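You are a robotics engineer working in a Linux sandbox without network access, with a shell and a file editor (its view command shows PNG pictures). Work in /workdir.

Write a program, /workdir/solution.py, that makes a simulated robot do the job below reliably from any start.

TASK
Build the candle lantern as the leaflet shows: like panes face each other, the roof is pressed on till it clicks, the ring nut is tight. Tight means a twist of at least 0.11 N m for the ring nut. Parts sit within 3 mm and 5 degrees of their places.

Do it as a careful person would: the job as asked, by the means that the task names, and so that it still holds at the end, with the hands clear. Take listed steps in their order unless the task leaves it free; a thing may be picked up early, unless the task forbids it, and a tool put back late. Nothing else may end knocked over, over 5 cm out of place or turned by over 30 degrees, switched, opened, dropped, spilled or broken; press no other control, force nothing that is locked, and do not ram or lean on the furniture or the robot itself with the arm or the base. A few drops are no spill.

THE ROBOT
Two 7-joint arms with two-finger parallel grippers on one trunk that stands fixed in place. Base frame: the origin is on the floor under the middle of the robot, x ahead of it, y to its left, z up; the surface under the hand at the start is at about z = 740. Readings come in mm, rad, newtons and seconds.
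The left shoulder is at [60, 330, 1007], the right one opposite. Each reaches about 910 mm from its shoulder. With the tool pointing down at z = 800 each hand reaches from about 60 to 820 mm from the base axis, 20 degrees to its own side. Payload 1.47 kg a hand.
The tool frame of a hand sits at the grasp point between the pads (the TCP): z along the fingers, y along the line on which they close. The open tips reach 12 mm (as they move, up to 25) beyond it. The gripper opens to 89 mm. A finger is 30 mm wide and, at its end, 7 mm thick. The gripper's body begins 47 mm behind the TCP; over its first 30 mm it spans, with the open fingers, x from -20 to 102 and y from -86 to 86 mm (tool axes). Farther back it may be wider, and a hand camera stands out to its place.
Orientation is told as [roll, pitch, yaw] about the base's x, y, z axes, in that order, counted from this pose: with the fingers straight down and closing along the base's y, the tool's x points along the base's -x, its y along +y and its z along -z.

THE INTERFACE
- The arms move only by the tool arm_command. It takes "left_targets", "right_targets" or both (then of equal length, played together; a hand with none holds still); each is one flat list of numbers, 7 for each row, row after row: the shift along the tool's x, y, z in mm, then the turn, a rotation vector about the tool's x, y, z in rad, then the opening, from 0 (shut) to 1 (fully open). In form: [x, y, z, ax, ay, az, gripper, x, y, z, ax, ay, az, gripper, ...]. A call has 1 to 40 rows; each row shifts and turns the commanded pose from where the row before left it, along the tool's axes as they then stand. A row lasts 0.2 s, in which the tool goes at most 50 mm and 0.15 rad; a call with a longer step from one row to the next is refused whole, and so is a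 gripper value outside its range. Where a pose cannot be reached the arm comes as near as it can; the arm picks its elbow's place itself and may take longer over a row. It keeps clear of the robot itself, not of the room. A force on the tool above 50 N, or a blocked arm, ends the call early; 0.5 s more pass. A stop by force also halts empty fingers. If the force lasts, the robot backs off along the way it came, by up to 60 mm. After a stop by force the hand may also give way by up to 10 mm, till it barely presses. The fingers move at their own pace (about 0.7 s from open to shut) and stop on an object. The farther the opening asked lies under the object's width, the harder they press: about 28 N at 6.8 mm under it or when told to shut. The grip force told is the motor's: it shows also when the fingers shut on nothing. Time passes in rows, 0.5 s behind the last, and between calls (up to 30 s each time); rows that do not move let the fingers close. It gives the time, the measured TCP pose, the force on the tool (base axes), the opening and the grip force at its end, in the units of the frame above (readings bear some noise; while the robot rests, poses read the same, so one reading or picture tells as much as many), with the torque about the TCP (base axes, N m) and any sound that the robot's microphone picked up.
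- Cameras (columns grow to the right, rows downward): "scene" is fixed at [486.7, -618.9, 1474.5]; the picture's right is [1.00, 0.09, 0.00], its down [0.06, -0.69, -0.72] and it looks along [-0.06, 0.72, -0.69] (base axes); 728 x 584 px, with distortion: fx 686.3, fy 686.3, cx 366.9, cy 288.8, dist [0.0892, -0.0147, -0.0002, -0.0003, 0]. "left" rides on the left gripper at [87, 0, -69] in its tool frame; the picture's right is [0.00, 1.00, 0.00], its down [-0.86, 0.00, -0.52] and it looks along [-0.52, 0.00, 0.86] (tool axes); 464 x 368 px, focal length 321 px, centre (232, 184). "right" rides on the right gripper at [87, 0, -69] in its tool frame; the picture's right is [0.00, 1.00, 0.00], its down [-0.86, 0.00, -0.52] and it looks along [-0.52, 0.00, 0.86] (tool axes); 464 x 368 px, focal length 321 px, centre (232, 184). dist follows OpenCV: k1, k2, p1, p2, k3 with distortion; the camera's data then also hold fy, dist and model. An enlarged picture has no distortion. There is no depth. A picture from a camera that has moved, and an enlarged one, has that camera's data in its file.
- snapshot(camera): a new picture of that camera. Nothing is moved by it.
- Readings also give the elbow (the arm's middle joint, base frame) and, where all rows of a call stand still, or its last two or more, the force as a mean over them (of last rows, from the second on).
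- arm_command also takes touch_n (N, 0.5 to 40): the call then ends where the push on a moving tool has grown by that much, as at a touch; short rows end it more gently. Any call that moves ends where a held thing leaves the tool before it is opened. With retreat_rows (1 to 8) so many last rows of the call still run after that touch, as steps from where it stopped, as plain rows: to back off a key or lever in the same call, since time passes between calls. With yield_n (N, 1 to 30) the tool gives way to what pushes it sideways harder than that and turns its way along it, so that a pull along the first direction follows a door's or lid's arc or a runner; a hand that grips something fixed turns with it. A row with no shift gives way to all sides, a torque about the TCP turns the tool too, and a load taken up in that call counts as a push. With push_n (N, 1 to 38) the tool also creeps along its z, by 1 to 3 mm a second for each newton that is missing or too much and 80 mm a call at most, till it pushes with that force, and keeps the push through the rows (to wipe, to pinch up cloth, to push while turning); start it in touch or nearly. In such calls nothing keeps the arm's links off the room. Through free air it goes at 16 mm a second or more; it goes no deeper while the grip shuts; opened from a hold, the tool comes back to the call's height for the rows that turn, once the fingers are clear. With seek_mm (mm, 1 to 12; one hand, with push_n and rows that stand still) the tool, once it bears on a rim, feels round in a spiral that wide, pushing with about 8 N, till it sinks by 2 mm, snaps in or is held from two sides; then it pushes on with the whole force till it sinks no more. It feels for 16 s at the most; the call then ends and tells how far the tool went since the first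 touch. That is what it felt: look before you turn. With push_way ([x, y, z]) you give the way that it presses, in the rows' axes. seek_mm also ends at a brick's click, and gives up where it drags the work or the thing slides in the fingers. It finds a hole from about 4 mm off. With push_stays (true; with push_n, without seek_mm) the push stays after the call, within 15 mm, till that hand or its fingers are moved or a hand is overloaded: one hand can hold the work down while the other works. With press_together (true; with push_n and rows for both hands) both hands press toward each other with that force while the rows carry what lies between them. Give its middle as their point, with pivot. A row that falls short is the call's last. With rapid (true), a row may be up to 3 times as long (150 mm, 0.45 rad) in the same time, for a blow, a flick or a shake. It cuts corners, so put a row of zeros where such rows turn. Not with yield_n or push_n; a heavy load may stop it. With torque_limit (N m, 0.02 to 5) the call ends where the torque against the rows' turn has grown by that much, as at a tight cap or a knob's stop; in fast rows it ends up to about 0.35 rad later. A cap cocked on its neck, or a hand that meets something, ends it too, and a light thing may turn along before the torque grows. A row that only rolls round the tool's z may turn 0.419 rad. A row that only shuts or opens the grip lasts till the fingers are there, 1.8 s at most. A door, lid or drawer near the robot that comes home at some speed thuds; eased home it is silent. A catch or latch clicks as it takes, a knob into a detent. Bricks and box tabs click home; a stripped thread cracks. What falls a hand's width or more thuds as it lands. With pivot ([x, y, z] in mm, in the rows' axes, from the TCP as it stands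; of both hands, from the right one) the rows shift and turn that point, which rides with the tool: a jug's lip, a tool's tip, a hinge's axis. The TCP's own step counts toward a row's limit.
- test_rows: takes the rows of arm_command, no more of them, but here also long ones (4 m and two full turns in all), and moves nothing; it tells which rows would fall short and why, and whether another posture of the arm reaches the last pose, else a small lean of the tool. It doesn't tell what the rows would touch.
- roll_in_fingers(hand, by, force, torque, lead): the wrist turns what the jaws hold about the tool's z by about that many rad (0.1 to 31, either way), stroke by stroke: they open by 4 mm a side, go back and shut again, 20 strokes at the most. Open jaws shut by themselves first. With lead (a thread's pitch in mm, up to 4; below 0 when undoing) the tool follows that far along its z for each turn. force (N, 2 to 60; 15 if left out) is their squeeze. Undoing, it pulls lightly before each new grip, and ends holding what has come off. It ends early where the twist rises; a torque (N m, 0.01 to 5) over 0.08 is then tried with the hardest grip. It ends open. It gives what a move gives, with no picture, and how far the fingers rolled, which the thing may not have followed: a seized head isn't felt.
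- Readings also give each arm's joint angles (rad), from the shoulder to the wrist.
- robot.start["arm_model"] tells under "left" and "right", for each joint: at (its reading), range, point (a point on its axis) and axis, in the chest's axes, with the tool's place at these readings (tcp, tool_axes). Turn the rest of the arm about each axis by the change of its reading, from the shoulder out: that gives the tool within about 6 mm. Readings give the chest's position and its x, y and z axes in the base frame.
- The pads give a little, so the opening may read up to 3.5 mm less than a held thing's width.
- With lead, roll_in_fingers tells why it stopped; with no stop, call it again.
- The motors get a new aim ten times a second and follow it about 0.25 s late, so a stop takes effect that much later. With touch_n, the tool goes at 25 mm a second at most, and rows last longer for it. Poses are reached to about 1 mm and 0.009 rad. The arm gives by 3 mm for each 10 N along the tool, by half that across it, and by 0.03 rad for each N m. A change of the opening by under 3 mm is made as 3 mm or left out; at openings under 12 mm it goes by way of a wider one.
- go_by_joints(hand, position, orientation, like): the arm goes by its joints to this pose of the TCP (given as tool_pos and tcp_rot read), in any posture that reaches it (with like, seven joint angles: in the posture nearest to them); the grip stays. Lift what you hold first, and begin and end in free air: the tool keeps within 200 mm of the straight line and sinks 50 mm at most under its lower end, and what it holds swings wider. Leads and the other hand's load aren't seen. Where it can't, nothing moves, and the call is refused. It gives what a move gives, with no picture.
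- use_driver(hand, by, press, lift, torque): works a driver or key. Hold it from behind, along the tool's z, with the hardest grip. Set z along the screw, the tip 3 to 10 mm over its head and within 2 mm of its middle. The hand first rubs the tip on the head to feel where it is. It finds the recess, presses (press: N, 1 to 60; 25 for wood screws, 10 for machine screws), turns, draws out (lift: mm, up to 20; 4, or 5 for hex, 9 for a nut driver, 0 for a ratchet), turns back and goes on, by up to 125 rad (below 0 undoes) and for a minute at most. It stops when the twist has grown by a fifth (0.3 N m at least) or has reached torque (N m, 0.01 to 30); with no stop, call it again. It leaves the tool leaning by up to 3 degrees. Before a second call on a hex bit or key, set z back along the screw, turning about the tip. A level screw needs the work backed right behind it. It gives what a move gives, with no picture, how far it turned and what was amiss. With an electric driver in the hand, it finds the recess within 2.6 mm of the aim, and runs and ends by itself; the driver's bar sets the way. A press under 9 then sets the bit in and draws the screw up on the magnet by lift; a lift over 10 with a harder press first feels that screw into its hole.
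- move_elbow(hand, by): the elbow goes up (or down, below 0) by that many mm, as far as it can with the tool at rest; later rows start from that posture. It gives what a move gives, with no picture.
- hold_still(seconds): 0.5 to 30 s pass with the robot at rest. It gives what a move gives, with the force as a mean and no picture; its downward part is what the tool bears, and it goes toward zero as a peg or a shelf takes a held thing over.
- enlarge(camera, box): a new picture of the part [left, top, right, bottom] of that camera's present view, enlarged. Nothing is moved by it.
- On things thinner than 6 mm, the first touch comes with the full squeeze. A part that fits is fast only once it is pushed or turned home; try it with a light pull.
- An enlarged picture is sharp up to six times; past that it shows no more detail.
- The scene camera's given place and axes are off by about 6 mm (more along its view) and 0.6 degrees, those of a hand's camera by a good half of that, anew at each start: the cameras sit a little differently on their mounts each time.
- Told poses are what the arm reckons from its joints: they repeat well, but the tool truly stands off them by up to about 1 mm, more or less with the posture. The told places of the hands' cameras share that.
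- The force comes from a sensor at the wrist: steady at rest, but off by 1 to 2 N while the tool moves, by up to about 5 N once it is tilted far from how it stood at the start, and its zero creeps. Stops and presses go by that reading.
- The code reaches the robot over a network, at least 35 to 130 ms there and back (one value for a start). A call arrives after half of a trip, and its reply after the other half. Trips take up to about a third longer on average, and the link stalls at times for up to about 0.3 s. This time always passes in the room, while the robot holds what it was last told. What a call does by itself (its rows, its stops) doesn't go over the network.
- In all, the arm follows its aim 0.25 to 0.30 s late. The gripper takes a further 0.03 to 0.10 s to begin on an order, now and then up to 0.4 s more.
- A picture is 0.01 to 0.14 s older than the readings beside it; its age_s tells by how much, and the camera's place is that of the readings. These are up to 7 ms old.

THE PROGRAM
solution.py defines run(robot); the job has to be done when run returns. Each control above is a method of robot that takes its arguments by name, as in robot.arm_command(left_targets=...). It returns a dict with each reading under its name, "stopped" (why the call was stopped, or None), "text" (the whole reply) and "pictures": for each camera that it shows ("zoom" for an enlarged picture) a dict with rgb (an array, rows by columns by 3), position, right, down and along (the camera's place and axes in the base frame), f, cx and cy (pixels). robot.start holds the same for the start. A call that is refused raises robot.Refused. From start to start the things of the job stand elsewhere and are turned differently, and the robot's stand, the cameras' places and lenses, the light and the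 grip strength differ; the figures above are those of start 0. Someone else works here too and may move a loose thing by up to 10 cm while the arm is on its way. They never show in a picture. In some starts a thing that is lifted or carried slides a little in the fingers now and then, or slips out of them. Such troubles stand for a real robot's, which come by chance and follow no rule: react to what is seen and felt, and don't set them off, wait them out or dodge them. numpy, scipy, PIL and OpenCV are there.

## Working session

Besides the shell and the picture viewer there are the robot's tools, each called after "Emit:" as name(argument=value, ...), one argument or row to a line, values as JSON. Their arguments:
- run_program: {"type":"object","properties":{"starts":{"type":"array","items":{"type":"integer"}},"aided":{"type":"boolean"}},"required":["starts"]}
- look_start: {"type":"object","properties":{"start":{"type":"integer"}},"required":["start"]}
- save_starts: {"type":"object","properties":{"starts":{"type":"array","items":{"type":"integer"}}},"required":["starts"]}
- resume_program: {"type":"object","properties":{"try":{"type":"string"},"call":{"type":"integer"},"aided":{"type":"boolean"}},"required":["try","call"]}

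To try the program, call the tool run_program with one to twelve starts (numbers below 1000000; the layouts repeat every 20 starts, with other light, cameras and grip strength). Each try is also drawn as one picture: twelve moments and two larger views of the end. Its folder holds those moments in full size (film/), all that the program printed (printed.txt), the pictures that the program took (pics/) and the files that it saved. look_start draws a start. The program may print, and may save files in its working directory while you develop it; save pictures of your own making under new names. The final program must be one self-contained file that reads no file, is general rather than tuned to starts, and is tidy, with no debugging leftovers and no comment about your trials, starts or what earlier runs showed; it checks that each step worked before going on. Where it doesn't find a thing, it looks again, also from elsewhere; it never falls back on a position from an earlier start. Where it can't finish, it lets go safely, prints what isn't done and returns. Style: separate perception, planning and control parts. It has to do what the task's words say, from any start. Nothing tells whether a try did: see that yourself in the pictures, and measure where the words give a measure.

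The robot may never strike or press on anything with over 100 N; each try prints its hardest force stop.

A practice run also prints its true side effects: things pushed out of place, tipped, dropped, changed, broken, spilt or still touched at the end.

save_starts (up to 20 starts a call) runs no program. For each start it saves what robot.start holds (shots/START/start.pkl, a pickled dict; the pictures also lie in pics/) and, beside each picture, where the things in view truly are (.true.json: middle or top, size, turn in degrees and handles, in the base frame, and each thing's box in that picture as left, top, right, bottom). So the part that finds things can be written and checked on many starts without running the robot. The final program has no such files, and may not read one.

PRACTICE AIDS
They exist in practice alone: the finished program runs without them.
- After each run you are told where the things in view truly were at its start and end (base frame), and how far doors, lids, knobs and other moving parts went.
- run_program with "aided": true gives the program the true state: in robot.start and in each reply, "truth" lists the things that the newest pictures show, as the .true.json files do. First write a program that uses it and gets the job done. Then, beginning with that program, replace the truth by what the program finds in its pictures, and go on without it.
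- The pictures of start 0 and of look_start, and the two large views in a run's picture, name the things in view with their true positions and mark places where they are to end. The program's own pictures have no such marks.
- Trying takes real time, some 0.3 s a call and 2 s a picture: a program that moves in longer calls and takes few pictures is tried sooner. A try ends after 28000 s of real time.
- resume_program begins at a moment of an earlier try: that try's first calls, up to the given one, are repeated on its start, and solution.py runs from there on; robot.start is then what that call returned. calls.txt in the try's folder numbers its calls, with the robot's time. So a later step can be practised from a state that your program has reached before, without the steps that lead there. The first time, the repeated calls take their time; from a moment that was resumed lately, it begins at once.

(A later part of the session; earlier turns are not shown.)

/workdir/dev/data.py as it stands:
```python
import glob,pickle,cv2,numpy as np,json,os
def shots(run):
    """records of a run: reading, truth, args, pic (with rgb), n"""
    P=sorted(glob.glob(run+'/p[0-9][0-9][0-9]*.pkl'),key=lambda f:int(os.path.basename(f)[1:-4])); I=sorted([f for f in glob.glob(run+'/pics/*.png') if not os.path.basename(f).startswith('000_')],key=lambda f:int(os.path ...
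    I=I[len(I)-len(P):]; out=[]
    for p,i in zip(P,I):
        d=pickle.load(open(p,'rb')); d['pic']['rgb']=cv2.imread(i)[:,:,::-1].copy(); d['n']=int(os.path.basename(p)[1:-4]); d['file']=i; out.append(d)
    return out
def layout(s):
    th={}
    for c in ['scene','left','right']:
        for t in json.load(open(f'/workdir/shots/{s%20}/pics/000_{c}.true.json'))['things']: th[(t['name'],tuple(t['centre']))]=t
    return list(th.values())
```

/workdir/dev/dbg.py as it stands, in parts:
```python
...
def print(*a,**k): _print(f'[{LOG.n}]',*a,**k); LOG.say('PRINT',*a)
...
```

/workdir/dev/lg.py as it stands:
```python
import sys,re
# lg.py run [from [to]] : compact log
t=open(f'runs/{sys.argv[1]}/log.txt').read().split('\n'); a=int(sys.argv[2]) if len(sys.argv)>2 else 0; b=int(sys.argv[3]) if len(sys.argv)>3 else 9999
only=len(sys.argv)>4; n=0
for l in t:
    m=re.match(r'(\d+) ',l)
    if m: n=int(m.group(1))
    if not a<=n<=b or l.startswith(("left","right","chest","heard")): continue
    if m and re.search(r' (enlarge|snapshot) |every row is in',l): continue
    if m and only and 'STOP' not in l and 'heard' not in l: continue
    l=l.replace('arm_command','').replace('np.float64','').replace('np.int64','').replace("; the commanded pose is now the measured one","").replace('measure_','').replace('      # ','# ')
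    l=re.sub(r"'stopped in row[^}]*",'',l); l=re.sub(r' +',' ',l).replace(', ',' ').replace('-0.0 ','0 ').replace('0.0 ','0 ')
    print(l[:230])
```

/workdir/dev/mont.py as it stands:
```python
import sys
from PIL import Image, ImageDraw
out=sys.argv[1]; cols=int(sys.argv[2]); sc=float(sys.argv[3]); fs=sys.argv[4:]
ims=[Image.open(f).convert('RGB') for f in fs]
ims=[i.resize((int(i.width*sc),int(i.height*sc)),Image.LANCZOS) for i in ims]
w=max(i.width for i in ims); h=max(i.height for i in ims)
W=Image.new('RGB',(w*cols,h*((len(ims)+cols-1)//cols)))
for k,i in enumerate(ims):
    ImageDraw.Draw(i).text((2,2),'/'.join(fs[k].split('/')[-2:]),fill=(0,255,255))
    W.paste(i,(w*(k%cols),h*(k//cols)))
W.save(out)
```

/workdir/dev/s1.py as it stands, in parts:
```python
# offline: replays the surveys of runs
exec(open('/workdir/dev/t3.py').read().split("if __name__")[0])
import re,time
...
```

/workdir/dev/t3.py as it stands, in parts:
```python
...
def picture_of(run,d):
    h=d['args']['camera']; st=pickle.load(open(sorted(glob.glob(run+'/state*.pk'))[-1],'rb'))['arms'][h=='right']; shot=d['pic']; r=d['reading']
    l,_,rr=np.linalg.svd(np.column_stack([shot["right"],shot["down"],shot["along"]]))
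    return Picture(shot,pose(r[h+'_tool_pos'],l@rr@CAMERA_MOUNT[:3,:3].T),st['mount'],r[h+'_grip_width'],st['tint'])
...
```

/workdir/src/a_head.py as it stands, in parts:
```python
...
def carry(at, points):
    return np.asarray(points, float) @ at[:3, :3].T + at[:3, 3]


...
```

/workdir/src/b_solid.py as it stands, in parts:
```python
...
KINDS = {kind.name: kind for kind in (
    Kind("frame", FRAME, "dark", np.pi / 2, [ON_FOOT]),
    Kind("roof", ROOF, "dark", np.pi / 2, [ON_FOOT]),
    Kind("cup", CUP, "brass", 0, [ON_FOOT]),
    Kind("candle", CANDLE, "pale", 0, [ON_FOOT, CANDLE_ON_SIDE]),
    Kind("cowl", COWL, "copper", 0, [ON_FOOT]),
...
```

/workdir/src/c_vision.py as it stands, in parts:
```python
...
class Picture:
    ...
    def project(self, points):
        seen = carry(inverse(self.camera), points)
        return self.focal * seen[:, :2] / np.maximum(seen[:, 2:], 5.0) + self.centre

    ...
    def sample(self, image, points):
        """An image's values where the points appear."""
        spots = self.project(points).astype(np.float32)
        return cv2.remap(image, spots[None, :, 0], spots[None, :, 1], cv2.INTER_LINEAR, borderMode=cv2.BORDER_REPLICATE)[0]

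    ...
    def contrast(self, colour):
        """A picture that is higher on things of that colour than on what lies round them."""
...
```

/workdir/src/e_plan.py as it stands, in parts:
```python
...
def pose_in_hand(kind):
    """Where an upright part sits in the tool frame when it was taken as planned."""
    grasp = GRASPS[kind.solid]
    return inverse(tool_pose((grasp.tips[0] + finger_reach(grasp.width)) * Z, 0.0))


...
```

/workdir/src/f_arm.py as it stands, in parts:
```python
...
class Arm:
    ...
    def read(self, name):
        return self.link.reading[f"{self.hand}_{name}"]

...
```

Emit:
run_program(
  starts=[1000,1001,1002,1003,1004,1005,1006,1007,1008,1009,1010,1011],
  aided=true,
)

```text
start 1000: the program ran to its end; ended at 553 s after 313 calls; force stops 0; side effects: none; picture: runs/038_start1000/film.png
truly, at the start (base frame, mm): lantern frame middle [506.0, 11.0, 794.0], turned 123.0 degrees; votive cup middle [387.0, 95.0, 754.0], turned -173.0 degrees; votive candle middle [357.0, 21.0, 767.0], turned 155.0 degrees; orange glass pane middle [474.0, 288.0, 792.0], turned 0.0 degrees; green glass pane middle [474.0, 184.0, 792.0], turned 0.0 degrees; orange glass pane middle [474.0, 236.0, 792.0], turned 0.0 degrees; green glass pane middle [474.0, 132.0, 792.0], turned 0.0 degrees; copper cowl middle [334.0, -99.0, 746.0], turned 159.0 degrees; lantern roof middle [455.0, -146.0, 778.0], turned 173.0 degrees; ring nut middle [303.0, -190.0, 748.0], turned -139.0 degrees
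truly, at the end (base frame, mm): lantern frame middle [506.0, 11.0, 794.0], turned 119.0 degrees; votive cup middle [507.0, 11.0, 760.0], turned 140.0 degrees; votive candle middle [507.0, 11.0, 776.0], turned 154.0 degrees; orange glass pane middle [528.0, -30.0, 798.0], turned -151.0 degrees; green glass pane middle [466.0, -12.0, 798.0], turned 119.0 degrees; green glass pane middle [547.0, 33.0, 798.0], turned 119.0 degrees; copper cowl middle [507.0, 11.0, 902.0], turned 128.0 degrees; lantern roof middle [506.0, 11.0, 878.0], turned 119.0 degrees; ring nut middle [506.0, 11.0, 930.0], turned -106.0 degrees
[307] The ring nut is tightened to 0.22 N m.
[313] The lantern is built.

start 1001: the program ran to its end; ended at 608 s after 341 calls; force stops 0; side effects: none; picture: runs/038_start1001/film.png
truly, at the start (base frame, mm): lantern frame middle [435.0, -139.0, 794.0], turned 112.0 degrees; votive cup middle [336.0, 177.0, 754.0], turned -31.0 degrees; votive candle middle [321.0, 78.0, 767.0], turned -43.0 degrees; orange glass pane middle [424.0, 188.0, 792.0], turned 0.0 degrees; green glass pane middle [424.0, 84.0, 792.0], turned 0.0 degrees; orange glass pane middle [424.0, 136.0, 792.0], turned 0.0 degrees; green glass pane middle [424.0, 32.0, 792.0], turned 0.0 degrees; copper cowl middle [292.0, -8.0, 746.0], turned 16.0 degrees; lantern roof middle [280.0, -227.0, 778.0], turned 4.0 degrees; ring nut middle [445.0, -314.0, 748.0], turned -160.0 degrees; leaflet middle [673.0, -64.0, 873.0], turned -96.0 degrees
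truly, at the end (base frame, mm): lantern frame middle [435.0, -139.0, 794.0], turned 109.0 degrees; votive candle middle [435.0, -139.0, 776.0], turned -99.0 degrees; orange glass pane middle [420.0, -96.0, 798.0], turned 19.0 degrees; green glass pane middle [478.0, -123.0, 798.0], turned -71.0 degrees; orange glass pane middle [450.0, -183.0, 798.0], turned -161.0 degrees; green glass pane middle [391.0, -154.0, 798.0], turned -71.0 degrees; copper cowl middle [435.0, -138.0, 902.0], turned -39.0 degrees; lantern roof middle [435.0, -139.0, 878.0], turned 19.0 degrees; ring nut middle [435.0, -139.0, 930.0], turned -119.0 degrees
[160] Looking again, as the fingers closed to 35.6 mm, not on the roof.
[335] The ring nut is tightened to 0.24 N m.
[341] The lantern is built.

start 1002: the program ran to its end; ended at 702 s after 386 calls; force stops 0; side effects: none; picture: runs/038_start1002/film.png
truly, at the start (base frame, mm): lantern frame middle [617.0, 29.0, 794.0], turned -112.0 degrees; votive cup middle [522.0, 407.0, 754.0], turned 24.0 degrees; votive candle middle [332.0, 17.0, 767.0], turned -139.0 degrees; orange glass pane middle [524.0, 338.0, 792.0], turned 0.0 degrees; green glass pane middle [524.0, 234.0, 792.0], turned 0.0 degrees; orange glass pane middle [524.0, 286.0, 792.0], turned 0.0 degrees; green glass pane middle [524.0, 182.0, 792.0], turned 0.0 degrees; copper cowl middle [495.0, 66.0, 746.0], turned 170.0 degrees; lantern roof middle [483.0, -179.0, 778.0], turned -61.0 degrees; ring nut middle [417.0, 91.0, 748.0], turned 53.0 degrees
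truly, at the end (base frame, mm): lantern frame middle [622.0, 30.0, 794.0], turned -124.0 degrees; orange glass pane middle [584.0, 55.0, 798.0], turned -124.0 degrees; green glass pane middle [648.0, 68.0, 798.0], turned 146.0 degrees; copper cowl middle [622.0, 30.0, 902.0], turned -119.0 degrees; lantern roof middle [622.0, 30.0, 878.0], turned -34.0 degrees; ring nut middle [622.0, 30.0, 930.0], turned -108.0 degrees
[36] Looking again, as the fingers met something on their way to the cup.
[245] Looking again, as the part slipped out of the fingers.
[380] The ring nut is tightened to 0.28 N m.
[386] The lantern is built.

start 1003: the program ran to its end; ended at 622 s after 337 calls; force stops 0; side effects: none; picture: runs/038_start1003/film.png
truly, at the start (base frame, mm): lantern frame middle [574.0, -32.0, 794.0], turned 168.0 degrees; votive cup middle [610.0, 171.0, 754.0], turned 102.0 degrees; votive candle middle [395.0, -165.0, 767.0], turned -73.0 degrees; orange glass pane middle [524.0, 238.0, 792.0], turned 0.0 degrees; green glass pane middle [524.0, 134.0, 792.0], turned 0.0 degrees; orange glass pane middle [524.0, 186.0, 792.0], turned 0.0 degrees; green glass pane middle [524.0, 82.0, 792.0], turned 0.0 degrees; copper cowl middle [487.0, -214.0, 746.0], turned 100.0 degrees; lantern roof middle [404.0, -10.0, 778.0], turned 112.0 degrees; ring nut middle [498.0, -322.0, 748.0], turned -113.0 degrees; leaflet middle [809.0, 47.0, 873.0], turned -74.0 degrees
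truly, at the end (base frame, mm): lantern frame middle [575.0, -32.0, 794.0], turned 165.0 degrees; votive cup middle [576.0, -32.0, 760.0], turned -17.0 degrees; votive candle middle [576.0, -32.0, 776.0], turned -43.0 degrees; orange glass pane middle [531.0, -21.0, 798.0], turned 75.0 degrees; green glass pane middle [563.0, -76.0, 798.0], turned -15.0 degrees; orange glass pane middle [620.0, -43.0, 798.0], turned 75.0 degrees; green glass pane middle [587.0, 12.0, 798.0], turned -15.0 degrees; copper cowl middle [576.0, -32.0, 902.0], turned 55.0 degrees; lantern roof middle [575.0, -32.0, 878.0], turned 165.0 degrees; ring nut middle [575.0, -32.0, 930.0], turned -104.0 degrees
[331] The ring nut is tightened to 0.22 N m.
[337] The lantern is built.

start 1004: the program ran to its end; ended at 610 s after 346 calls; force stops 0; side effects: none; picture: runs/038_start1004/film.png
truly, at the start (base frame, mm): lantern frame middle [455.0, 30.0, 794.0], turned 66.0 degrees; votive cup middle [530.0, -114.0, 754.0], turned -38.0 degrees; votive candle middle [295.0, 150.0, 767.0], turned 75.0 degrees; orange glass pane middle [474.0, 288.0, 792.0], turned 0.0 degrees; green glass pane middle [474.0, 184.0, 792.0], turned 0.0 degrees; orange glass pane middle [474.0, 236.0, 792.0], turned 0.0 degrees; green glass pane middle [474.0, 132.0, 792.0], turned 0.0 degrees; copper cowl middle [433.0, -282.0, 746.0], turned -3.0 degrees; lantern roof middle [349.0, -155.0, 778.0], turned 70.0 degrees; ring nut middle [331.0, 19.0, 748.0], turned -32.0 degrees; leaflet middle [741.0, 53.0, 873.0], turned -90.0 degrees
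truly, at the end (base frame, mm): lantern frame middle [455.0, 34.0, 794.0], turned 61.0 degrees; orange glass pane middle [414.0, 57.0, 798.0], turned 61.0 degrees; copper cowl middle [455.0, 34.0, 902.0], turned 27.0 degrees; lantern roof middle [455.0, 34.0, 878.0], turned 61.0 degrees; ring nut middle [455.0, 34.0, 930.0], turned 155.0 degrees
[340] The ring nut is tightened to 0.25 N m.
[346] The lantern is built.

start 1005: the program ran to its end; ended at 554 s after 302 calls; force stops 0; side effects: none; picture: runs/038_start1005/film.png
truly, at the start (base frame, mm): lantern frame middle [362.0, 71.0, 794.0], turned -99.0 degrees; votive cup middle [564.0, 456.0, 754.0], turned -9.0 degrees; votive candle middle [576.0, 268.0, 767.0], turned 41.0 degrees; orange glass pane middle [474.0, 338.0, 792.0], turned 0.0 degrees; green glass pane middle [474.0, 234.0, 792.0], turned 0.0 degrees; orange glass pane middle [474.0, 286.0, 792.0], turned 0.0 degrees; green glass pane middle [474.0, 182.0, 792.0], turned 0.0 degrees; copper cowl middle [453.0, -72.0, 746.0], turned 117.0 degrees; lantern roof middle [323.0, -94.0, 778.0], turned -13.0 degrees; ring nut middle [588.0, 89.0, 748.0], turned -139.0 degrees
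truly, at the end (base frame, mm): lantern frame middle [361.0, 70.0, 794.0], turned -99.0 degrees; votive cup middle [361.0, 70.0, 760.0], turned -108.0 degrees; votive candle middle [361.0, 70.0, 776.0], turned -148.0 degrees; orange glass pane middle [354.0, 24.0, 798.0], turned 171.0 degrees; green glass pane middle [407.0, 63.0, 798.0], turned 81.0 degrees; copper cowl middle [360.0, 69.0, 902.0], turned 125.0 degrees; lantern roof middle [361.0, 70.0, 878.0], turned -9.0 degrees; ring nut middle [361.0, 70.0, 930.0], turned -106.0 degrees
[296] The ring nut is tightened to 0.22 N m.
[302] The lantern is built.

start 1006: the program ran to its end; ended at 570 s after 305 calls; force stops 0; side effects: none; picture: runs/038_start1006/film.png
truly, at the start (base frame, mm): lantern frame middle [443.0, -34.0, 794.0], turned 170.0 degrees; votive cup middle [339.0, 108.0, 754.0], turned -108.0 degrees; votive candle middle [391.0, 295.0, 767.0], turned -77.0 degrees; orange glass pane middle [424.0, 238.0, 792.0], turned 0.0 degrees; green glass pane middle [424.0, 134.0, 792.0], turned 0.0 degrees; orange glass pane middle [424.0, 186.0, 792.0], turned 0.0 degrees; green glass pane middle [424.0, 82.0, 792.0], turned 0.0 degrees; copper cowl middle [368.0, -379.0, 746.0], turned -91.0 degrees; lantern roof middle [462.0, -247.0, 778.0], turned 12.0 degrees; ring nut middle [237.0, 160.0, 748.0], turned 178.0 degrees
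truly, at the end (base frame, mm): lantern frame middle [442.0, -34.0, 794.0], turned 169.0 degrees; votive cup middle [442.0, -35.0, 760.0], turned -120.0 degrees; votive candle middle [443.0, -34.0, 776.0], turned -179.0 degrees; orange glass pane middle [397.0, -26.0, 798.0], turned 79.0 degrees; green glass pane middle [452.0, 10.0, 798.0], turned -11.0 degrees; copper cowl middle [443.0, -34.0, 902.0], turned -27.0 degrees; lantern roof middle [442.0, -34.0, 878.0], turned 79.0 degrees; ring nut middle [442.0, -34.0, 930.0], turned 155.0 degrees
[299] The ring nut is tightened to 0.22 N m.
[305] The lantern is built.

start 1007: the program ran to its end; ended at 607 s after 313 calls; force stops 0; side effects: none; picture: runs/038_start1007/film.png
truly, at the start (base frame, mm): lantern frame middle [531.0, 140.0, 794.0], turned 72.0 degrees; votive cup middle [395.0, 56.0, 754.0], turned -175.0 degrees; votive candle middle [306.0, 332.0, 767.0], turned -41.0 degrees; orange glass pane middle [474.0, 388.0, 792.0], turned 0.0 degrees; green glass pane middle [474.0, 284.0, 792.0], turned 0.0 degrees; orange glass pane middle [474.0, 336.0, 792.0], turned 0.0 degrees; green glass pane middle [474.0, 232.0, 792.0], turned 0.0 degrees; copper cowl middle [396.0, 157.0, 746.0], turned 71.0 degrees; lantern roof middle [512.0, -51.0, 778.0], turned 2.0 degrees; ring nut middle [302.0, -39.0, 748.0], turned 95.0 degrees; leaflet middle [757.0, 65.0, 873.0], turned -96.0 degrees
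truly, at the end (base frame, mm): lantern frame middle [533.0, 139.0, 794.0], turned 70.0 degrees; votive cup middle [533.0, 140.0, 760.0], turned -136.0 degrees; votive candle middle [533.0, 139.0, 776.0], turned -49.0 degrees; orange glass pane middle [490.0, 155.0, 798.0], turned -110.0 degrees; green glass pane middle [549.0, 183.0, 798.0], turned 160.0 degrees; copper cowl middle [533.0, 140.0, 902.0], turned 126.0 degrees; lantern roof middle [533.0, 139.0, 878.0], turned 70.0 degrees; ring nut middle [533.0, 139.0, 930.0], turned -91.0 degrees
[307] The ring nut is tightened to 0.25 N m.
[313] The lantern is built.

start 1008: the program ran to its end; ended at 572 s after 308 calls; force stops 0; side effects: none; picture: runs/038_start1008/film.png
truly, at the start (base frame, mm): lantern frame middle [542.0, 101.0, 794.0], turned -91.0 degrees; votive cup middle [407.0, 362.0, 754.0], turned 127.0 degrees; votive candle middle [415.0, 237.0, 767.0], turned -164.0 degrees; orange glass pane middle [524.0, 388.0, 792.0], turned 0.0 degrees; green glass pane middle [524.0, 284.0, 792.0], turned 0.0 degrees; orange glass pane middle [524.0, 336.0, 792.0], turned 0.0 degrees; green glass pane middle [524.0, 232.0, 792.0], turned 0.0 degrees; copper cowl middle [377.0, 105.0, 746.0], turned -73.0 degrees; lantern roof middle [607.0, -67.0, 778.0], turned 60.0 degrees; ring nut middle [413.0, -41.0, 748.0], turned -61.0 degrees; leaflet middle [807.0, 29.0, 873.0], turned -91.0 degrees
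truly, at the end (base frame, mm): lantern frame middle [547.0, 102.0, 794.0], turned -96.0 degrees; votive cup middle [548.0, 101.0, 760.0], turned 93.0 degrees; votive candle middle [548.0, 101.0, 776.0], turned 162.0 degrees; orange glass pane middle [502.0, 106.0, 798.0], turned -96.0 degrees; green glass pane middle [553.0, 147.0, 798.0], turned -6.0 degrees; copper cowl middle [548.0, 102.0, 902.0], turned -20.0 degrees; lantern roof middle [547.0, 102.0, 878.0], turned 84.0 degrees; ring nut middle [547.0, 102.0, 930.0], turned -99.0 degrees
[302] The ring nut is tightened to 0.22 N m.
[308] The lantern is built.

start 1009: the program ran to its end; ended at 363 s after 277 calls; force stops 0; side effects: none; picture: runs/038_start1009/film.png
truly, at the start (base frame, mm): lantern frame middle [471.0, 151.0, 794.0], turned 1.0 degrees; votive cup middle [477.0, 431.0, 754.0], turned 22.0 degrees; votive candle middle [428.0, 302.0, 767.0], turned 120.0 degrees; orange glass pane middle [524.0, 388.0, 792.0], turned 0.0 degrees; green glass pane middle [524.0, 284.0, 792.0], turned 0.0 degrees; orange glass pane middle [524.0, 336.0, 792.0], turned 0.0 degrees; green glass pane middle [524.0, 232.0, 792.0], turned 0.0 degrees; copper cowl middle [354.0, -12.0, 746.0], turned 155.0 degrees; lantern roof middle [516.0, -39.0, 778.0], turned -9.0 degrees; ring nut middle [493.0, -219.0, 748.0], turned -179.0 degrees; leaflet middle [813.0, 32.0, 873.0], turned -106.0 degrees
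truly, at the end (base frame, mm): lantern frame middle [471.0, 151.0, 794.0], turned 1.0 degrees; votive cup middle [471.0, 151.0, 760.0], turned -172.0 degrees; votive candle middle [471.0, 151.0, 776.0], turned -164.0 degrees; orange glass pane middle [425.0, 150.0, 798.0], turned -89.0 degrees; green glass pane middle [524.0, 284.0, 792.0], turned 0.0 degrees; orange glass pane middle [519.0, 336.0, 801.0], turned 0.0 degrees; green glass pane middle [524.0, 232.0, 792.0], turned 0.0 degrees; copper cowl middle [354.0, -12.0, 746.0], turned 155.0 degrees; lantern roof middle [516.0, -39.0, 778.0], turned -9.0 degrees; ring nut middle [493.0, -219.0, 748.0], turned -179.0 degrees
[147] Looking again, as the orange pane does not go home.
[176] Looking again, as the orange pane is not seen where it was.
[200] Looking again, as the orange pane is not seen where it was.
[224] Looking again, as the orange pane is not seen where it was.
[248] Looking again, as the orange pane is not seen where it was.
[272] Stopped, as the orange pane is not seen where it was.
[277] Not done: orange pane, green pane, green pane, roof, cowl, nut.

start 1010: the program ran to its end; ended at 559 s after 312 calls; force stops 0; side effects: none; picture: runs/038_start1010/film.png
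truly, at the start (base frame, mm): lantern frame middle [335.0, -62.0, 794.0], turned -166.0 degrees; votive cup middle [321.0, -280.0, 754.0], turned -64.0 degrees; votive candle middle [440.0, -49.0, 767.0], turned -164.0 degrees; orange glass pane middle [424.0, 238.0, 792.0], turned 0.0 degrees; green glass pane middle [424.0, 134.0, 792.0], turned 0.0 degrees; orange glass pane middle [424.0, 186.0, 792.0], turned 0.0 degrees; green glass pane middle [424.0, 82.0, 792.0], turned 0.0 degrees; copper cowl middle [350.0, -181.0, 746.0], turned -81.0 degrees; lantern roof middle [570.0, -222.0, 778.0], turned -87.0 degrees; ring nut middle [470.0, -283.0, 748.0], turned 120.0 degrees; leaflet middle [757.0, -23.0, 873.0], turned -91.0 degrees
truly, at the end (base frame, mm): lantern frame middle [335.0, -64.0, 794.0], turned -169.0 degrees; votive candle middle [336.0, -64.0, 776.0], turned 13.0 degrees; orange glass pane middle [327.0, -19.0, 798.0], turned 11.0 degrees; green glass pane middle [381.0, -55.0, 798.0], turned -79.0 degrees; orange glass pane middle [345.0, -110.0, 798.0], turned 11.0 degrees; green glass pane middle [290.0, -73.0, 798.0], turned -79.0 degrees; copper cowl middle [335.0, -64.0, 902.0], turned 94.0 degrees; lantern roof middle [335.0, -64.0, 878.0], turned 11.0 degrees; ring nut middle [335.0, -64.0, 930.0], turned -126.0 degrees
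[306] The ring nut is tightened to 0.24 N m.
[312] The lantern is built.

start 1011: the program ran to its end; ended at 586 s after 319 calls; force stops 0; side effects: none; picture: runs/038_start1011/film.png
truly, at the start (base frame, mm): lantern frame middle [479.0, -18.0, 794.0], turned 4.0 degrees; votive cup middle [338.0, 53.0, 754.0], turned -171.0 degrees; votive candle middle [381.0, 283.0, 767.0], turned -122.0 degrees; orange glass pane middle [424.0, 238.0, 792.0], turned 0.0 degrees; green glass pane middle [424.0, 134.0, 792.0], turned 0.0 degrees; orange glass pane middle [424.0, 186.0, 792.0], turned 0.0 degrees; green glass pane middle [424.0, 82.0, 792.0], turned 0.0 degrees; copper cowl middle [359.0, -173.0, 746.0], turned -139.0 degrees; lantern roof middle [405.0, -414.0, 778.0], turned -113.0 degrees; leaflet middle [708.0, 61.0, 873.0], turned -107.0 degrees
truly, at the end (base frame, mm): lantern frame middle [477.0, -16.0, 794.0], turned -31.0 degrees; votive cup middle [477.0, -16.0, 760.0], turned 127.0 degrees; votive candle middle [477.0, -16.0, 776.0], turned 102.0 degrees; green glass pane middle [517.0, -41.0, 798.0], turned 59.0 degrees; copper cowl middle [478.0, -16.0, 902.0], turned 145.0 degrees; lantern roof middle [477.0, -16.0, 878.0], turned -31.0 degrees; ring nut middle [477.0, -16.0, 930.0], turned 121.0 degrees
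[313] The ring nut is tightened to 0.25 N m.
[319] The lantern is built.
```

```bash
cd /workdir && python3 dev/lg.py 038_start1009 84 178 | grep -v "snapshot\|test_rows" | cut -c1-185 | awk 'NR<=78'
```

```text
# HELD orange pane est d[0. 0. 0.] r[0. 0. 0.] | true d[ 0.8 0.5 -1.5] tilt 0 yaw -1
# fit lantern dark q0.87 n371 d[-0.32 -0.39 -0.55] r[-0. 0. -0.08] at[470.33 151.58 739.2 ] yaw0.7
86 107.4 Lx2 [424.1 151.8 938.6] [0 0 1.587] F[-0.3 0 -0.6] T[0.02 -0.05 0.0] w2.9/25.1 q[0.5 -0.1 0 -1.1]
87 111.8 {'touch_n': 4.0} Lx19 [424.5 151.8 920.0] [0 0 1.587] F[-0.3 0.2 -0.3] T[-0.03 -0.06 0.01] w2.9/24.8 q[0.5 -0.1 0 -1.1]
88 116.5 {'touch_n': 8.0} Lx21 [424.9 151.5 837.8] [0 0 1.587] F[-0.4 0.3 -0.6] T[-0.05 -0.07 0.0] w2.9/24.7 q[0.5 -0.1 0 -1.1]
89 119.7 {'touch_n': 5.0} Lx20 [425.0 151.0 829.2] [0 -0.002 1.587] F[-0.3 0.1 0.2] T[0.04 -0.02 0.01] w2.9/24.8 q[0.5 -0.1 0 -1.1] STOP stopped in row 13 (left hand): touch
# STEP lower orange pane True excess -0.5 xy [-0.3 -0.7] load [0. 0.1 0.8 0.02 0.03 0.01]
# STEP settle orange pane True excess -0.5 xy load [0. 0.1 0.8 0.02 0.03 0.01]
90 120.8 Lx2 [424.4 151.8 829.4] [0 -0.002 1.587] F[-0.2 -0.1 0.0] T[0.01 -0.04 0.0] w18.0/0.1 q[0.5 -0.1 0 -1.1]
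# ===== orange pane cpu 4
# PLAN orange pane left>left wound 3.1/2.0 room 8/41
94 122.2 Lx3 [424.3 151.9 883.7] [0 -0.002 1.587] F[-0.2 -0.3 -0.3] T[0.04 -0.04 0.0] w18.0/0 q[0.5 -0.1 0 -1.1]
95 124.3 go_by_joints Lx0 [523.6 306.1 904.4] [0.004 -0.002 -3.141] F[-0.5 -0.2 0.0] T[0.03 -0.08 0.0] w18.0/0.1 q[0.3 -0.2 0 0.0]
96 125.8 Lx2 [523.9 305.1 904.2] [0.002 -0.002 3.14] F[-0.7 -0.2 0.0] T[0.03 -0.11 0.0] w88.7/0 q[0.3 -0.2 0 0.0]
# fit thing orange q1.00 n92 d[ 0.4 -0.33 -0.69] r[ 0. -0. -0.08] at[523.54 336.4 745.31] yaw-0.1
# fit thing orange q0.97 n94 d[ 0.01 1.24 -0.67] r[ 0. -0. -0.08] at[523.58 336.4 745.33] yaw-0.1
98 127.4 Lx2 [523.3 336.0 873.3] [-0.002 0.004 3.14] F[-0.1 -0.1 0.0] T[0.01 -0.02 0.0] w15.7/0 q[0.3 -0.3 0 -0.0]
99 130 {'touch_n': 5.0} Lx10 [523.2 336.1 823.8] [-0.002 0.004 3.14] F[-0.3 0.1 0.4] T[-0.02 -0.06 0.0] w15.7/0.1 q[0.2 -0.3 0.1 -0.1]
100 131.2 Lx2 [523.2 336.1 824.0] [-0.002 0.004 3.14] F[-0.5 -0.1 0.3] T[0.01 -0.11 0.0] w2.9/24.7 q[0.2 -0.3 0.1 -0.1]
101 133.1 Lx6 [523.2 336.3 950.6] [-0.002 0.002 3.14] F[0 0.1 -0.5] T[-0.02 -0.01 0.0] w2.9/24.8 q[0.2 -0.3 0 -0.0]
102 135.2 go_by_joints Lx0 [516.8 151.5 951.3] [0 0.002 1.585] F[-0.1 -0.2 -0.4] T[0.02 -0.03 -0.01] w2.9/25.0 q[0.4 0 0 -1.2]
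# HELD orange pane est d[-4. 0. 0.] r[0. 0. 0.] | true d[ 1.4 -0.2 -0.7] tilt 0 yaw 0
# fit lantern dark q0.80 n318 d[ 0.21 -0.4 0.25] r[-0. 0. 0.12] at[470.55 151.18 739.45] yaw0.9
105 136.3 Lx2 [516.4 147.9 938.3] [0 0.002 1.586] F[-0.2 0.1 -0.5] T[-0.01 -0.04 0.0] w2.9/25.1 q[0.4 0 0 -1.2]
106 140.3 {'touch_n': 4.0} Lx19 [517.1 147.5 925.8] [0 0.004 1.586] F[-0.2 0.1 0.6] T[-0.03 -0.02 0.0] w2.9/25.5 q[0.4 0 0 -1.2] STOP stopped in row 17 (left hand): touch
# STEP lower orange pane True excess 96.0 xy [-0.7 -0.4] load [ 0. 0. 1.1 -0.02 0.02 0. ]
# STEP settle orange pane False excess 96.0 xy load [ 0. 0. 1.1 -0.02 0.02 0. ]
107 141.8 Lx4 [516.7 148.0 950.8] [0.002 -0.004 1.586] F[-0.1 -0.1 -0.5] T[0.01 -0.01 0.0] w2.9/24.9 q[0.4 0 0 -1.2]
# HELD orange pane est d[-4. 0. 15.] r[0. 0. 0.] | true d[ 1.1 -0.3 -0.2] tilt 0 yaw 0
# fit lantern dark q0.82 n322 d[0.07 0.21 0.08] r[-0. 0. 0.02] at[470.62 151.39 739.53] yaw0.9
110 142.9 Lx2 [516.5 148.2 953.9] [0.002 -0.004 1.586] F[-0.2 0 -0.9] T[0 -0.03 0.0] w2.9/24.5 q[0.4 0 0 -1.2]
111 147.3 {'touch_n': 4.0} Lx19 [516.5 148.2 934.8] [0.002 -0.004 1.586] F[-0.3 0 -0.4] T[0.01 -0.05 0.0] w2.9/25.0 q[0.4 0 0 -1.2]
112 149.0 {'touch_n': 8.0} Lx21 [517.0 148.5 925.8] [0 0 1.586] F[-0.4 0 0.8] T[-0.03 -0.01 0.0] w2.9/25.0 q[0.4 0 0 -1.2] STOP stopped in row 5 (left hand): touch
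# STEP lower orange pane True excess 81.0 xy [ 0.4 -0.3] load [-0.2 0. 1.7 -0.03 0.02 0. ]
113 150.2 Lx3 [517.1 148.1 925.5] [-0.002 0.005 1.587] F[-0.9 0.6 4.5] T[-0.12 0.03 -0.03] w2.9/25.2 q[0.4 0 0 -1.2]
114 151.4 Lx3 [517.2 148.1 925.3] [-0.005 0.01 1.587] F[-1.0 1.3 8.9] T[-0.26 -0.01 -0.02] w2.9/24.8 q[0.4 0 0 -1.2]
115 152.6 Lx3 [517.4 148.1 925.2] [-0.005 0.012 1.587] F[-1.2 1.8 10.5] T[-0.27 0.07 -0.04] w2.9/25.1 q[0.4 0 0 -1.2]
116 153.5 Lx2 [517.8 147.6 925.3] [-0.005 0.016 1.585] F[-1.8 2.1 13.3] T[-0.35 0.13 -0.07] w2.9/25.2 q[0.4 0 0 -1.2]
117 154.7 Lx3 [516.3 147.9 925.5] [-0.004 0.005 1.587] F[0.6 -0.3 3.3] T[-0.16 -0.05 0.03] w2.9/24.8 q[0.4 0 0 -1.2]
118 155.7 Lx2 [515.9 148.4 925.6] [0 0.005 1.586] F[0.2 -0.6 2.5] T[-0.16 0 0.01] w2.9/25.1 q[0.4 0 0 -1.2]
119 156.7 Lx2 [515.7 148.5 926.1] [0 -0.002 1.587] F[0.1 -0.1 -0.4] T[0.02 0.01 0.0] w2.9/25.3 q[0.4 0 0 -1.2]
# STEP settle orange pane False excess 81.3 xy load [ 0.3 -0.1 0.5 0.02 0.04 0. ]
120 158.3 Lx5 [517.3 148.5 966.6] [0 0 1.587] F[-0.3 0.2 -0.4] T[-0.02 -0.04 0.0] w2.9/24.8 q[0.4 0 0 -1.2]
# HELD orange pane est d[-4. 0. 15.] r[0. 0. 0.] | true d[ 1.5 0.3 -0.4] tilt 0 yaw 0
# fit lantern dark q0.77 n320 d[0.11 0.28 0.09] r[-0. 0. 0.05] at[470.73 151.67 739.63] yaw0.9
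123 159.5 Lx2 [517.1 149.0 954.8] [0 0 1.587] F[0.2 0.5 -0.4] T[-0.08 0.03 0.0] w2.9/25.1 q[0.4 0 0 -1.2]
124 163.9 {'touch_n': 4.0} Lx19 [517.6 148.7 935.0] [0 0 1.587] F[-0.1 0.2 -0.2] T[-0.02 -0.01 0.0] w2.9/25.1 q[0.4 0 0 -1.2]
125 165.6 {'touch_n': 8.0} Lx21 [518.1 147.7 925.8] [-0.005 0.003 1.585] F[0.4 0 1.3] T[-0.03 0 0.01] w2.9/24.7 q[0.4 0 0 -1.2] STOP stopped in row 6 (left hand): touch
# STEP lower orange pane True excess 80.9 xy [-1. -1.7] load [ 0.2 -0.5 1.7 0.05 -0.03 0.01]
126 166.8 Lx3 [518.1 147.9 925.9] [-0.002 0.002 1.585] F[-0.5 0.5 4.8] T[-0.15 0.07 -0.02] w2.9/24.9 q[0.4 0 0 -1.2]
127 167.9 Lx3 [518.8 148.0 925.3] [-0.004 0.008 1.583] F[-1.3 0.7 9.0] T[-0.27 0.13 -0.06] w2.9/24.7 q[0.4 0 0 -1.2]
128 169.1 Lx3 [519.0 147.9 925.3] [-0.004 0.008 1.585] F[-2.1 2.1 12.7] T[-0.29 0.2 -0.07] w3.2/25.3 q[0.4 0 0 -1.2]
129 170.1 Lx2 [519.2 148.0 925.2] [-0.004 0.01 1.583] F[-3.1 2.6 14.3] T[-0.33 0.2 -0.09] w3.2/25.0 q[0.4 0 0 -1.2]
130 171.3 Lx3 [517.0 148.4 925.5] [-0.005 0.004 1.586] F[0.6 -0.3 3.9] T[-0.17 -0.02 0.02] w2.9/24.8 q[0.4 0 0 -1.2]
131 172.3 Lx2 [516.7 149.3 925.3] [0 -0.005 1.586] F[0.2 0.4 0.0] T[0.01 0.02 0.0] w2.9/24.6 q[0.4 0 0 -1.2]
# STEP settle orange pane False excess 80.4 xy load [ 0. -0.1 0.4 0.09 -0.01 0. ]
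132 173.9 Lx5 [516.5 147.8 966.0] [0.002 0.004 1.585] F[0 0.2 -0.6] T[-0.04 -0.01 0.0] w2.9/24.9 q[0.4 0 0 -1.2]
# HELD orange pane est d[-4. 0. 15.] r[0. 0. 0.] | true d[ 0.6 0.4 -1. ] tilt 0 yaw 0
# fit lantern dark q0.77 n328 d[-0.09 -0.34 -0.01] r[-0. 0. -0.06] at[470.63 151.33 739.62] yaw0.9
135 175.1 Lx2 [516.3 147.9 954.0] [0.002 0.004 1.585] F[0.1 -0.1 0.0] T[0.01 0.01 0.0] w2.9/24.6 q[0.4 0 0 -1.2]
136 176.3 Lx3 [516.8 147.6 954.1] [0.002 0.004 1.585] F[0.1 -0.2 -0.5] T[0.02 0.01 0.0] w2.9/25.0 q[0.4 0 0 -1.2]
137 177.5 Lx3 [516.5 147.9 954.2] [0.002 0.004 1.585] F[-0.1 0.1 -0.6] T[-0.01 -0.02 0.01] w2.9/25.7 q[0.4 0 0 -1.2]
138 182.1 {'touch_n': 4.0} Lx20 [516.9 147.7 934.4] [0.002 0.002 1.585] F[0.1 0.1 -0.6] T[-0.02 0.01 0.0] w2.9/25.4 q[0.4 0 0 -1.2]
139 183.7 {'touch_n': 8.0} Lx21 [517.4 147.6 925.2] [-0.003 0.009 1.583] F[0 0 1.0] T[-0.11 -0.02 0.0] w2.9/24.7 q[0.4 0 0 -1.2] STOP stopped in row 6 (left hand): touch
# STEP lower orange pane True excess 80.3 xy [-1.3 -0.9] load [ 0.1 -0.1 1.6 -0.1 0. -0.01]
140 184.9 Lx3 [517.9 147.8 925.2] [-0.002 0.009 1.583] F[-0.3 0.1 4.4] T[-0.22 0.02 -0.01] w2.9/25.0 q[0.4 0 0 -1.2]
141 186.1 Lx3 [517.9 147.9 925.1] [-0.004 0.012 1.583] F[-0.9 1.6 9.0] T[-0.28 0.08 -0.04] w2.9/25.0 q[0.4 0 0 -1.2]
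142 187.3 Lx3 [518.4 147.9 925.2] [-0.004 0.016 1.583] F[-1.6 2.1 12.0] T[-0.36 0.16 -0.07] w2.9/24.6 q[0.4 0 0 -1.2]
143 188.3 Lx2 [518.8 147.7 925.2] [-0.004 0.016 1.581] F[-1.7 1.8 12.2] T[-0.34 0.18 -0.07] w3.2/24.9 q[0.4 0 0 -1.2]
144 189.3 Lx2 [519.3 147.5 924.8] [-0.004 0.017 1.581] F[-2.6 2.2 13.9] T[-0.37 0.18 -0.08] w3.2/24.8 q[0.4 0 0 -1.2]
145 190.5 Lx3 [517.7 147.6 925.2] [-0.003 0.011 1.585] F[0.2 -0.2 4.5] T[-0.29 -0.06 0.01] w2.9/24.7 q[0.4 0 0 -1.2]
146 191.4 Lx2 [516.5 148.2 925.6] [0 0.005 1.583] F[0 0.1 2.6] T[-0.09 0.03 -0.01] w2.9/24.9 q[0.4 0 0 -1.2]
147 192.4 Lx2 [516.4 148.2 925.7] [0.002 0.004 1.583] F[0.2 0.2 0.8] T[-0.08 0.03 0.0] w2.9/24.5 q[0.4 0 0 -1.2]
# STEP settle orange pane False excess 80.8 xy load [ 0.3 0.1 1.4 -0.07 0.05 -0.01]
# PRINT Looking again as the orange pane does not go home.
148 193.4 Lx2 [516.5 148.2 925.7] [0.001 0.002 1.583] F[-0.1 0 0.6] T[-0.04 0.02 0.0] w2.9/25.2 q[0.4 0 0 -1.2]
149 194.4 Rx2 [339.7 -460 1019.8] [-0.003 0.251 -0.701] F[-0.2 -0.2 -0.9] T[0.05 0 -0.02] w88.4/0.1 q[-0.1 -0.3 0 -2.8]
150 195.8 Lx4 [516.1 149.0 975.8] [0.001 0.002 1.585] F[0.1 0.2 -0.7] T[-0.03 0 0.0] w2.9/25.3 q[0.4 0 0 -1.2]
```

```bash
cd /workdir && ls runs/038_start1009/pics | sed -n '1,200p' | grep -v json | tr '\n' ' ' | cut -c1-900; echo; sed -n 1,40p dev/t3.py | cut -c1-200; grep -h "HELD .* pane" runs/03[348]*/log.txt | grep -v "est d\[0. 0. 0.\]" | cut -c1-120
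```

```text
000_left.png 000_right.png 000_scene.png 003_zoom.png 004_zoom.png 007_zoom.png 009_zoom.png 010_zoom.png 014_zoom.png 020_left.png 023_left.png 028_right.png 032_right.png 040_zoom.png 048_zoom.png 049_zoom.png 051_zoom.png 052_left.png 064_zoom.png 071_zoom.png 072_zoom.png 075_zoom.png 076_left.png 093_zoom.png 100_zoom.png 101_zoom.png 115_zoom.png 123_zoom.png 124_zoom.png 128_zoom.png 129_zoom.png 143_zoom.png 144_zoom.png 157_zoom.png 158_zoom.png 188_left.png 191_left.png 195_right.png 199_right.png 205_zoom.png 214_left.png 217_left.png 222_right.png 225_right.png 232_zoom.png 240_left.png 244_left.png 248_right.png 251_right.png 258_zoom.png 266_left.png 269_left.png 274_right.png 277_right.png 283_zoom.png 292_left.png 295_left.png 300_right.png 303_right.png 309_zoom.png 

import sys,glob,pickle; sys.path.insert(0,'/workdir/dev')
exec(''.join(open(f).read() for f in sorted(glob.glob('/workdir/src/*.py'))))
from data import shots
np.set_printoptions(precision=2,suppress=True,linewidth=200)
def picture_of(run,d):
    h=d['args']['camera']; st=pickle.load(open(sorted(glob.glob(run+'/state*.pk'))[-1],'rb'))['arms'][h=='right']; shot=d['pic']; r=d['reading']
    l,_,rr=np.linalg.svd(np.column_stack([shot["right"],shot["down"],shot["along"]]))
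    return Picture(shot,pose(r[h+'_tool_pos'],l@rr@CAMERA_MOUNT[:3,:3].T),st['mount'],r[h+'_grip_width'],st['tint'])
if __name__=='__main__':
  run='runs/016_start6'; S={d['n']:d for d in shots(run)}; ims=[]
  for n in (82,83):
    p=picture_of(run,S[n]); k=KINDS['orange pane']; at=p.tool@pose_in_hand(k)
    hs=np.arange(-30,40,3.0); c=p.contrast('orange')
    for y in (0,4):
        sp=p.project(carry(at,[(-40.5,y,z) for z in hs])).astype(np.float32)
        print(n,y,cv2.remap(c,sp[None,:,0],sp[None,:,1],1)[0])
    u,v=p.project(carry(at,[(-40.5,0,0)]))[0]; im=cv2.getRectSubPix(p.rgb,(60,80),(u,v)); im=cv2.resize(im,None,fx=5,fy=5,interpolation=cv2.INTER_CUBIC); cv2.line(im,(0,200),(60,200),(255,255,0)); ims
  cv2.imwrite('view/a.png',(255*(np.clip(np.hstack(ims),0,255)/255)**.7)[:,:,::-1])
      # HELD green pane est d[0. 0. 3.] r[0. 0. 0.] | true d[ 0.5 -0.2  0. ] tilt 38 yaw 0
      # HELD green pane est d[0. 0. 3.] r[0. 0. 0.] | true d[ 0.8 -0.2  0.2] tilt 142 yaw 0
      # HELD green pane est d[0.  0.  4.5] r[0. 0. 0.] | true d[ 1.5 -0.3 -0.1] tilt 180 yaw -0
      # HELD orange pane est d[0. 0. 3.] r[0. 0. 0.] | true d[0.6 0.5 0.4] tilt 0 yaw 0
      # HELD orange pane est d[0.  0.  4.5] r[0. 0. 0.] | true d[ 1.5 -0.3  1.1] tilt 0 yaw 0
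      # HELD orange pane est d[ 0.   0.  11.5] r[0. 0. 0.] | true d[-0.   1.3 10.8] tilt 1 yaw -0
      # HELD green pane est d[0. 0. 3.] r[0. 0. 0.] | true d[ 0.2 -0.3  0.6] tilt 0 yaw -0
      # HELD orange pane est d[0.  0.  6.5] r[0. 0. 0.] | true d[ 0.5 -0.3  4.3] tilt 0 yaw 1
      # HELD orange pane est d[0. 0. 3.] r[0. 0. 0.] | true d[ 1.4 -0.2 -0.6] tilt 0 yaw -0
      # HELD orange pane est d[0. 0. 6.] r[0. 0. 0.] | true d[0.4 0.5 2.6] tilt 0 yaw -0
      # HELD orange pane est d[-4.  0.  0.] r[0. 0. 0.] | true d[ 1.4 -0.2 -0.7] tilt 0 yaw 0
      # HELD orange pane est d[-4.  0. 15.] r[0. 0. 0.] | true d[ 1.1 -0.3 -0.2] tilt 0 yaw 0
      # HELD orange pane est d[-4.  0. 15.] r[0. 0. 0.] | true d[ 1.5  0.3 -0.4] tilt 0 yaw 0
      # HELD orange pane est d[-4.  0. 15.] r[0. 0. 0.] | true d[ 0.6  0.4 -1. ] tilt 0 yaw 0
```

```bash
cd /workdir && cat > /tmp/t.py <<'EOF'
exec(open('/workdir/dev/t3.py').read().split("if __name__")[0])
run='runs/038_start1009'; S={d['n']:d for d in shots(run)}; ims=[]
for n in (84,103,108):
    p=picture_of(run,S[n]); k=KINDS['orange pane']; at=p.tool@pose_in_hand(k)
    hs=np.arange(-45,30,3.0); c=p.contrast('orange')
    for y in (0,-4,4): print(n,y,p.sample(c,carry(at,[(-40.5,y,z) for z in hs])).round(1))
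    im=(255*(np.clip(p.rgb,0,255)/255)**.7).astype(np.uint8).copy()
    for z in (-45,-15,0,15,30):
        u,v=p.project(carry(at,[(-40.5,6,z)]))[0]; cv2.line(im,(int(u),int(v)),(int(u)+12,int(v)),(0,255,255)); cv2.putText(im,str(z),(int(u)+14,int(v)+4),0,.4,(0,255,255))
    ims.append(im)
cv2.imwrite('view/a.png',np.hstack(ims)[:,:,::-1])
EOF
python3 /tmp/t.py
```

```text
84 0 [-0.3 -0.3 -0.3 -0.1 -0.3 -0.3 -0.3 -0.3 -0.3 -0.3 -0.3 -0.3 -0.3 -0.3 -0.3 -0.2  0.8  0.4  0.4  0.4  0.4  0.4  0.5  0.5  0.5]
84 -4 [-0.3 -0.3 -0.3 -0.3 -0.3 -0.3 -0.3 -0.3 -0.3 -0.3 -0.3 -0.3 -0.3 -0.3 -0.3 -0.3 -0.3 -0.3 -0.3 -0.3 -0.3 -0.3 -0.3 -0.3 -0.3]
84 4 [-0.3 -0.3 -0.3 -0.2 -0.2 -0.3 -0.3 -0.3 -0.3 -0.3 -0.3 -0.3 -0.3 -0.3 -0.3 -0.3 -0.3 -0.3 -0.3 -0.3 -0.3 -0.3 -0.3 -0.3 -0.3]
103 0 [-0.3 -0.3 -0.3 -0.3 -0.3 -0.3 -0.3 -0.3 -0.3 -0.3 -0.3 -0.3 -0.3 -0.3 -0.3 -0.3  0.3  0.4  0.4  0.4  0.5  0.4  0.5  0.5  0.5]
103 -4 [-0.3 -0.3 -0.3 -0.3 -0.3 -0.3 -0.2 -0.3 -0.3 -0.3 -0.3 -0.3 -0.3 -0.2 -0.   0.2  0.5  0.5  0.5  0.5  0.5  0.4  0.3  0.1  0.1]
103 4 [-0.3 -0.3 -0.3 -0.3 -0.3 -0.3 -0.3 -0.3 -0.3 -0.3 -0.3 -0.3 -0.3 -0.3 -0.3 -0.3 -0.3 -0.3 -0.3 -0.3 -0.3 -0.3 -0.3 -0.3 -0.3]
108 0 [-0.3 -0.3 -0.3 -0.3 -0.3 -0.3 -0.3 -0.3 -0.3 -0.1 -0.3 -0.3 -0.3 -0.3 -0.3 -0.3  0.3  0.4  0.4  0.4  0.4  0.5  0.5  0.5  0.5]
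108 -4 [-0.3 -0.3 -0.3 -0.3 -0.3 -0.3 -0.3 -0.3 -0.3 -0.1 -0.2 -0.3 -0.3 -0.3 -0.3 -0.3 -0.1  0.1  0.4  0.5  0.5  0.5  0.5  0.5  0.4]
108 4 [-0.3 -0.3 -0.3 -0.3 -0.3 -0.3 -0.3 -0.3 -0.3 -0.3 -0.3 -0.3 -0.3 -0.3 -0.3 -0.3 -0.3 -0.3 -0.3 -0.3 -0.3 -0.3 -0.3 -0.3 -0.3]
```

View /workdir/view/a.png

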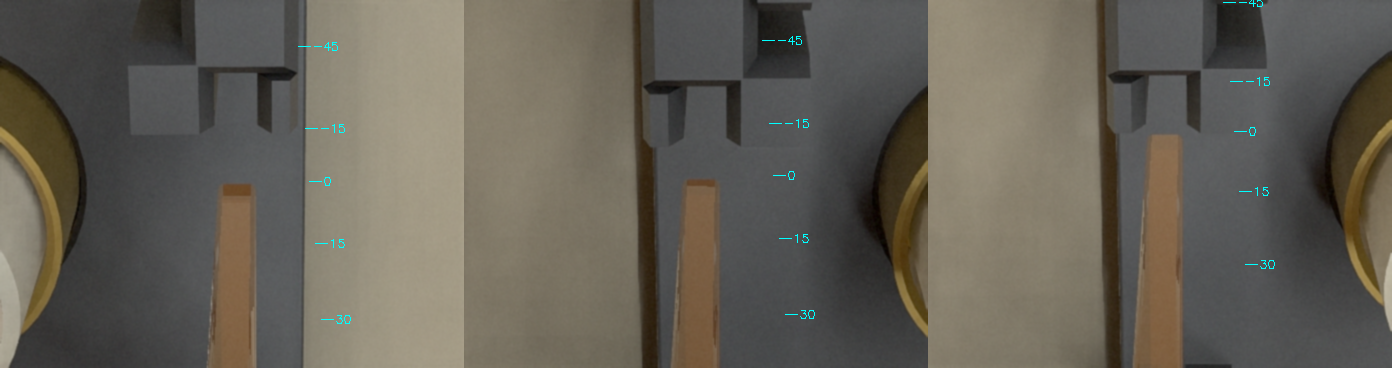

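```bash
cd /workdir && python3 dev/lg.py 038_start1009 150 177 | grep -v "snapshot\|test_rows\|go_by" | cut -c1-185 | grep -v "1120\|1119"; python3 dev/mont.py view/a.png 2 1.3 $(ls runs/038_start1009/fit_0176* | head -2); python3 - <<'EOF'
import sys; sys.path.insert(0,'/workdir/dev')
from data import shots
for d in shots('/workdir/runs/038_start1009'):
    if d['n']==176: print([t for t in d['truth'] if 'orange' in t['name']])
EOF
```

```text
150 195.8 Lx4 [516.1 149.0 975.8] [0.001 0.002 1.585] F[0.1 0.2 -0.7] T[-0.03 0 0.0] w2.9/25.3 q[0.4 0 0 -1.2]
152 199.3 Lx4 [526.9 336.0 883.9] [0 0.004 3.14] F[-0.1 0 -0.4] T[-0.01 -0.02 0.0] w2.9/24.9 q[0.2 -0.2 0 -0.0]
153 201.9 {'touch_n': 5.0} Lx10 [527.1 336.0 845.0] [0 0.004 3.14] F[0 -0.1 -0.6] T[0.01 -0.01 0.0] w2.9/24.5 q[0.2 -0.2 0 -0.0]
154 203.5 {'touch_n': 4.0} Lx18 [527.2 336.0 843.4] [0 0.005 3.14] F[-0.2 -0.1 0.5] T[0 -0.03 0.01] w2.9/24.6 q[0.2 -0.2 0 -0.0] STOP stopped in row 5 (left hand): touch
155 204.7 Lx2 [527.2 336.0 843.4] [0 0.005 3.14] F[0 0.2 0.1] T[-0.04 0.01 0.0] w18.0/0.1 q[0.2 -0.2 0 -0.0]
156 205.9 Lx3 [526.9 336.4 891.2] [0 0.005 3.14] F[0 0 -0.1] T[0 0 0.0] w18.0/0 q[0.2 -0.2 0 -0.0]
# fit lantern_in_place dark q0.88 n248 d[-0.16 0.28 0.06] r[ 0. -0. -0.1] at[470.47 151.61 739.68] yaw0.8
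# SURVEY [471. 151. 794.] True True [('roof' 515 -38 768) ('cowl' 353 -12 746) ('nut_' 493 -220 748) ('green pane' 524 234 792) ('green pane' 524 286 792) ('orange pane' 524 338 792)]
# ===== orange pane cpu 6
# PLAN orange pane left>left wound 3.1/2.0 room 8/43
# fit thing orange q0.22 n93 d[-1.77 -0.92 -0.34] r[ 0. -0. 2.97] at[511.37 338.52 745.66] yaw3.0
# fit thing orange q0.49 n104 d[-5.04 1.53 -0.05] r[ 0. -0. 5.36] at[518.63 339.25 745.95] yaw5.4
# PRINT Looking again as the orange pane is not seen where it was.
177 232.2 Lx2 [523.6 307.5 904.0] [0.002 -0.002 3.14] F[-0.2 0.5 0.0] T[-0.09 -0.04 0.0] w88.7/0 q[0 0.1 0 0.0]
[{'name': 'orange glass pane', 'centre': [425.0, 150.0, 798.0], 'size': [81.0, 3.0, 93.0], 'yaw': -89.0, 'tilt': 0, 'foot_top_z': [752.0, 845.0]}, {'name': 'orange glass pane', 'centre': [519.0, 336.0, 801.0], 'size': [81.0, 3.0, 93.0], 'yaw': 0.0, 'tilt': 16, 'foot_top_z': [745.0, 857.0]}]
```

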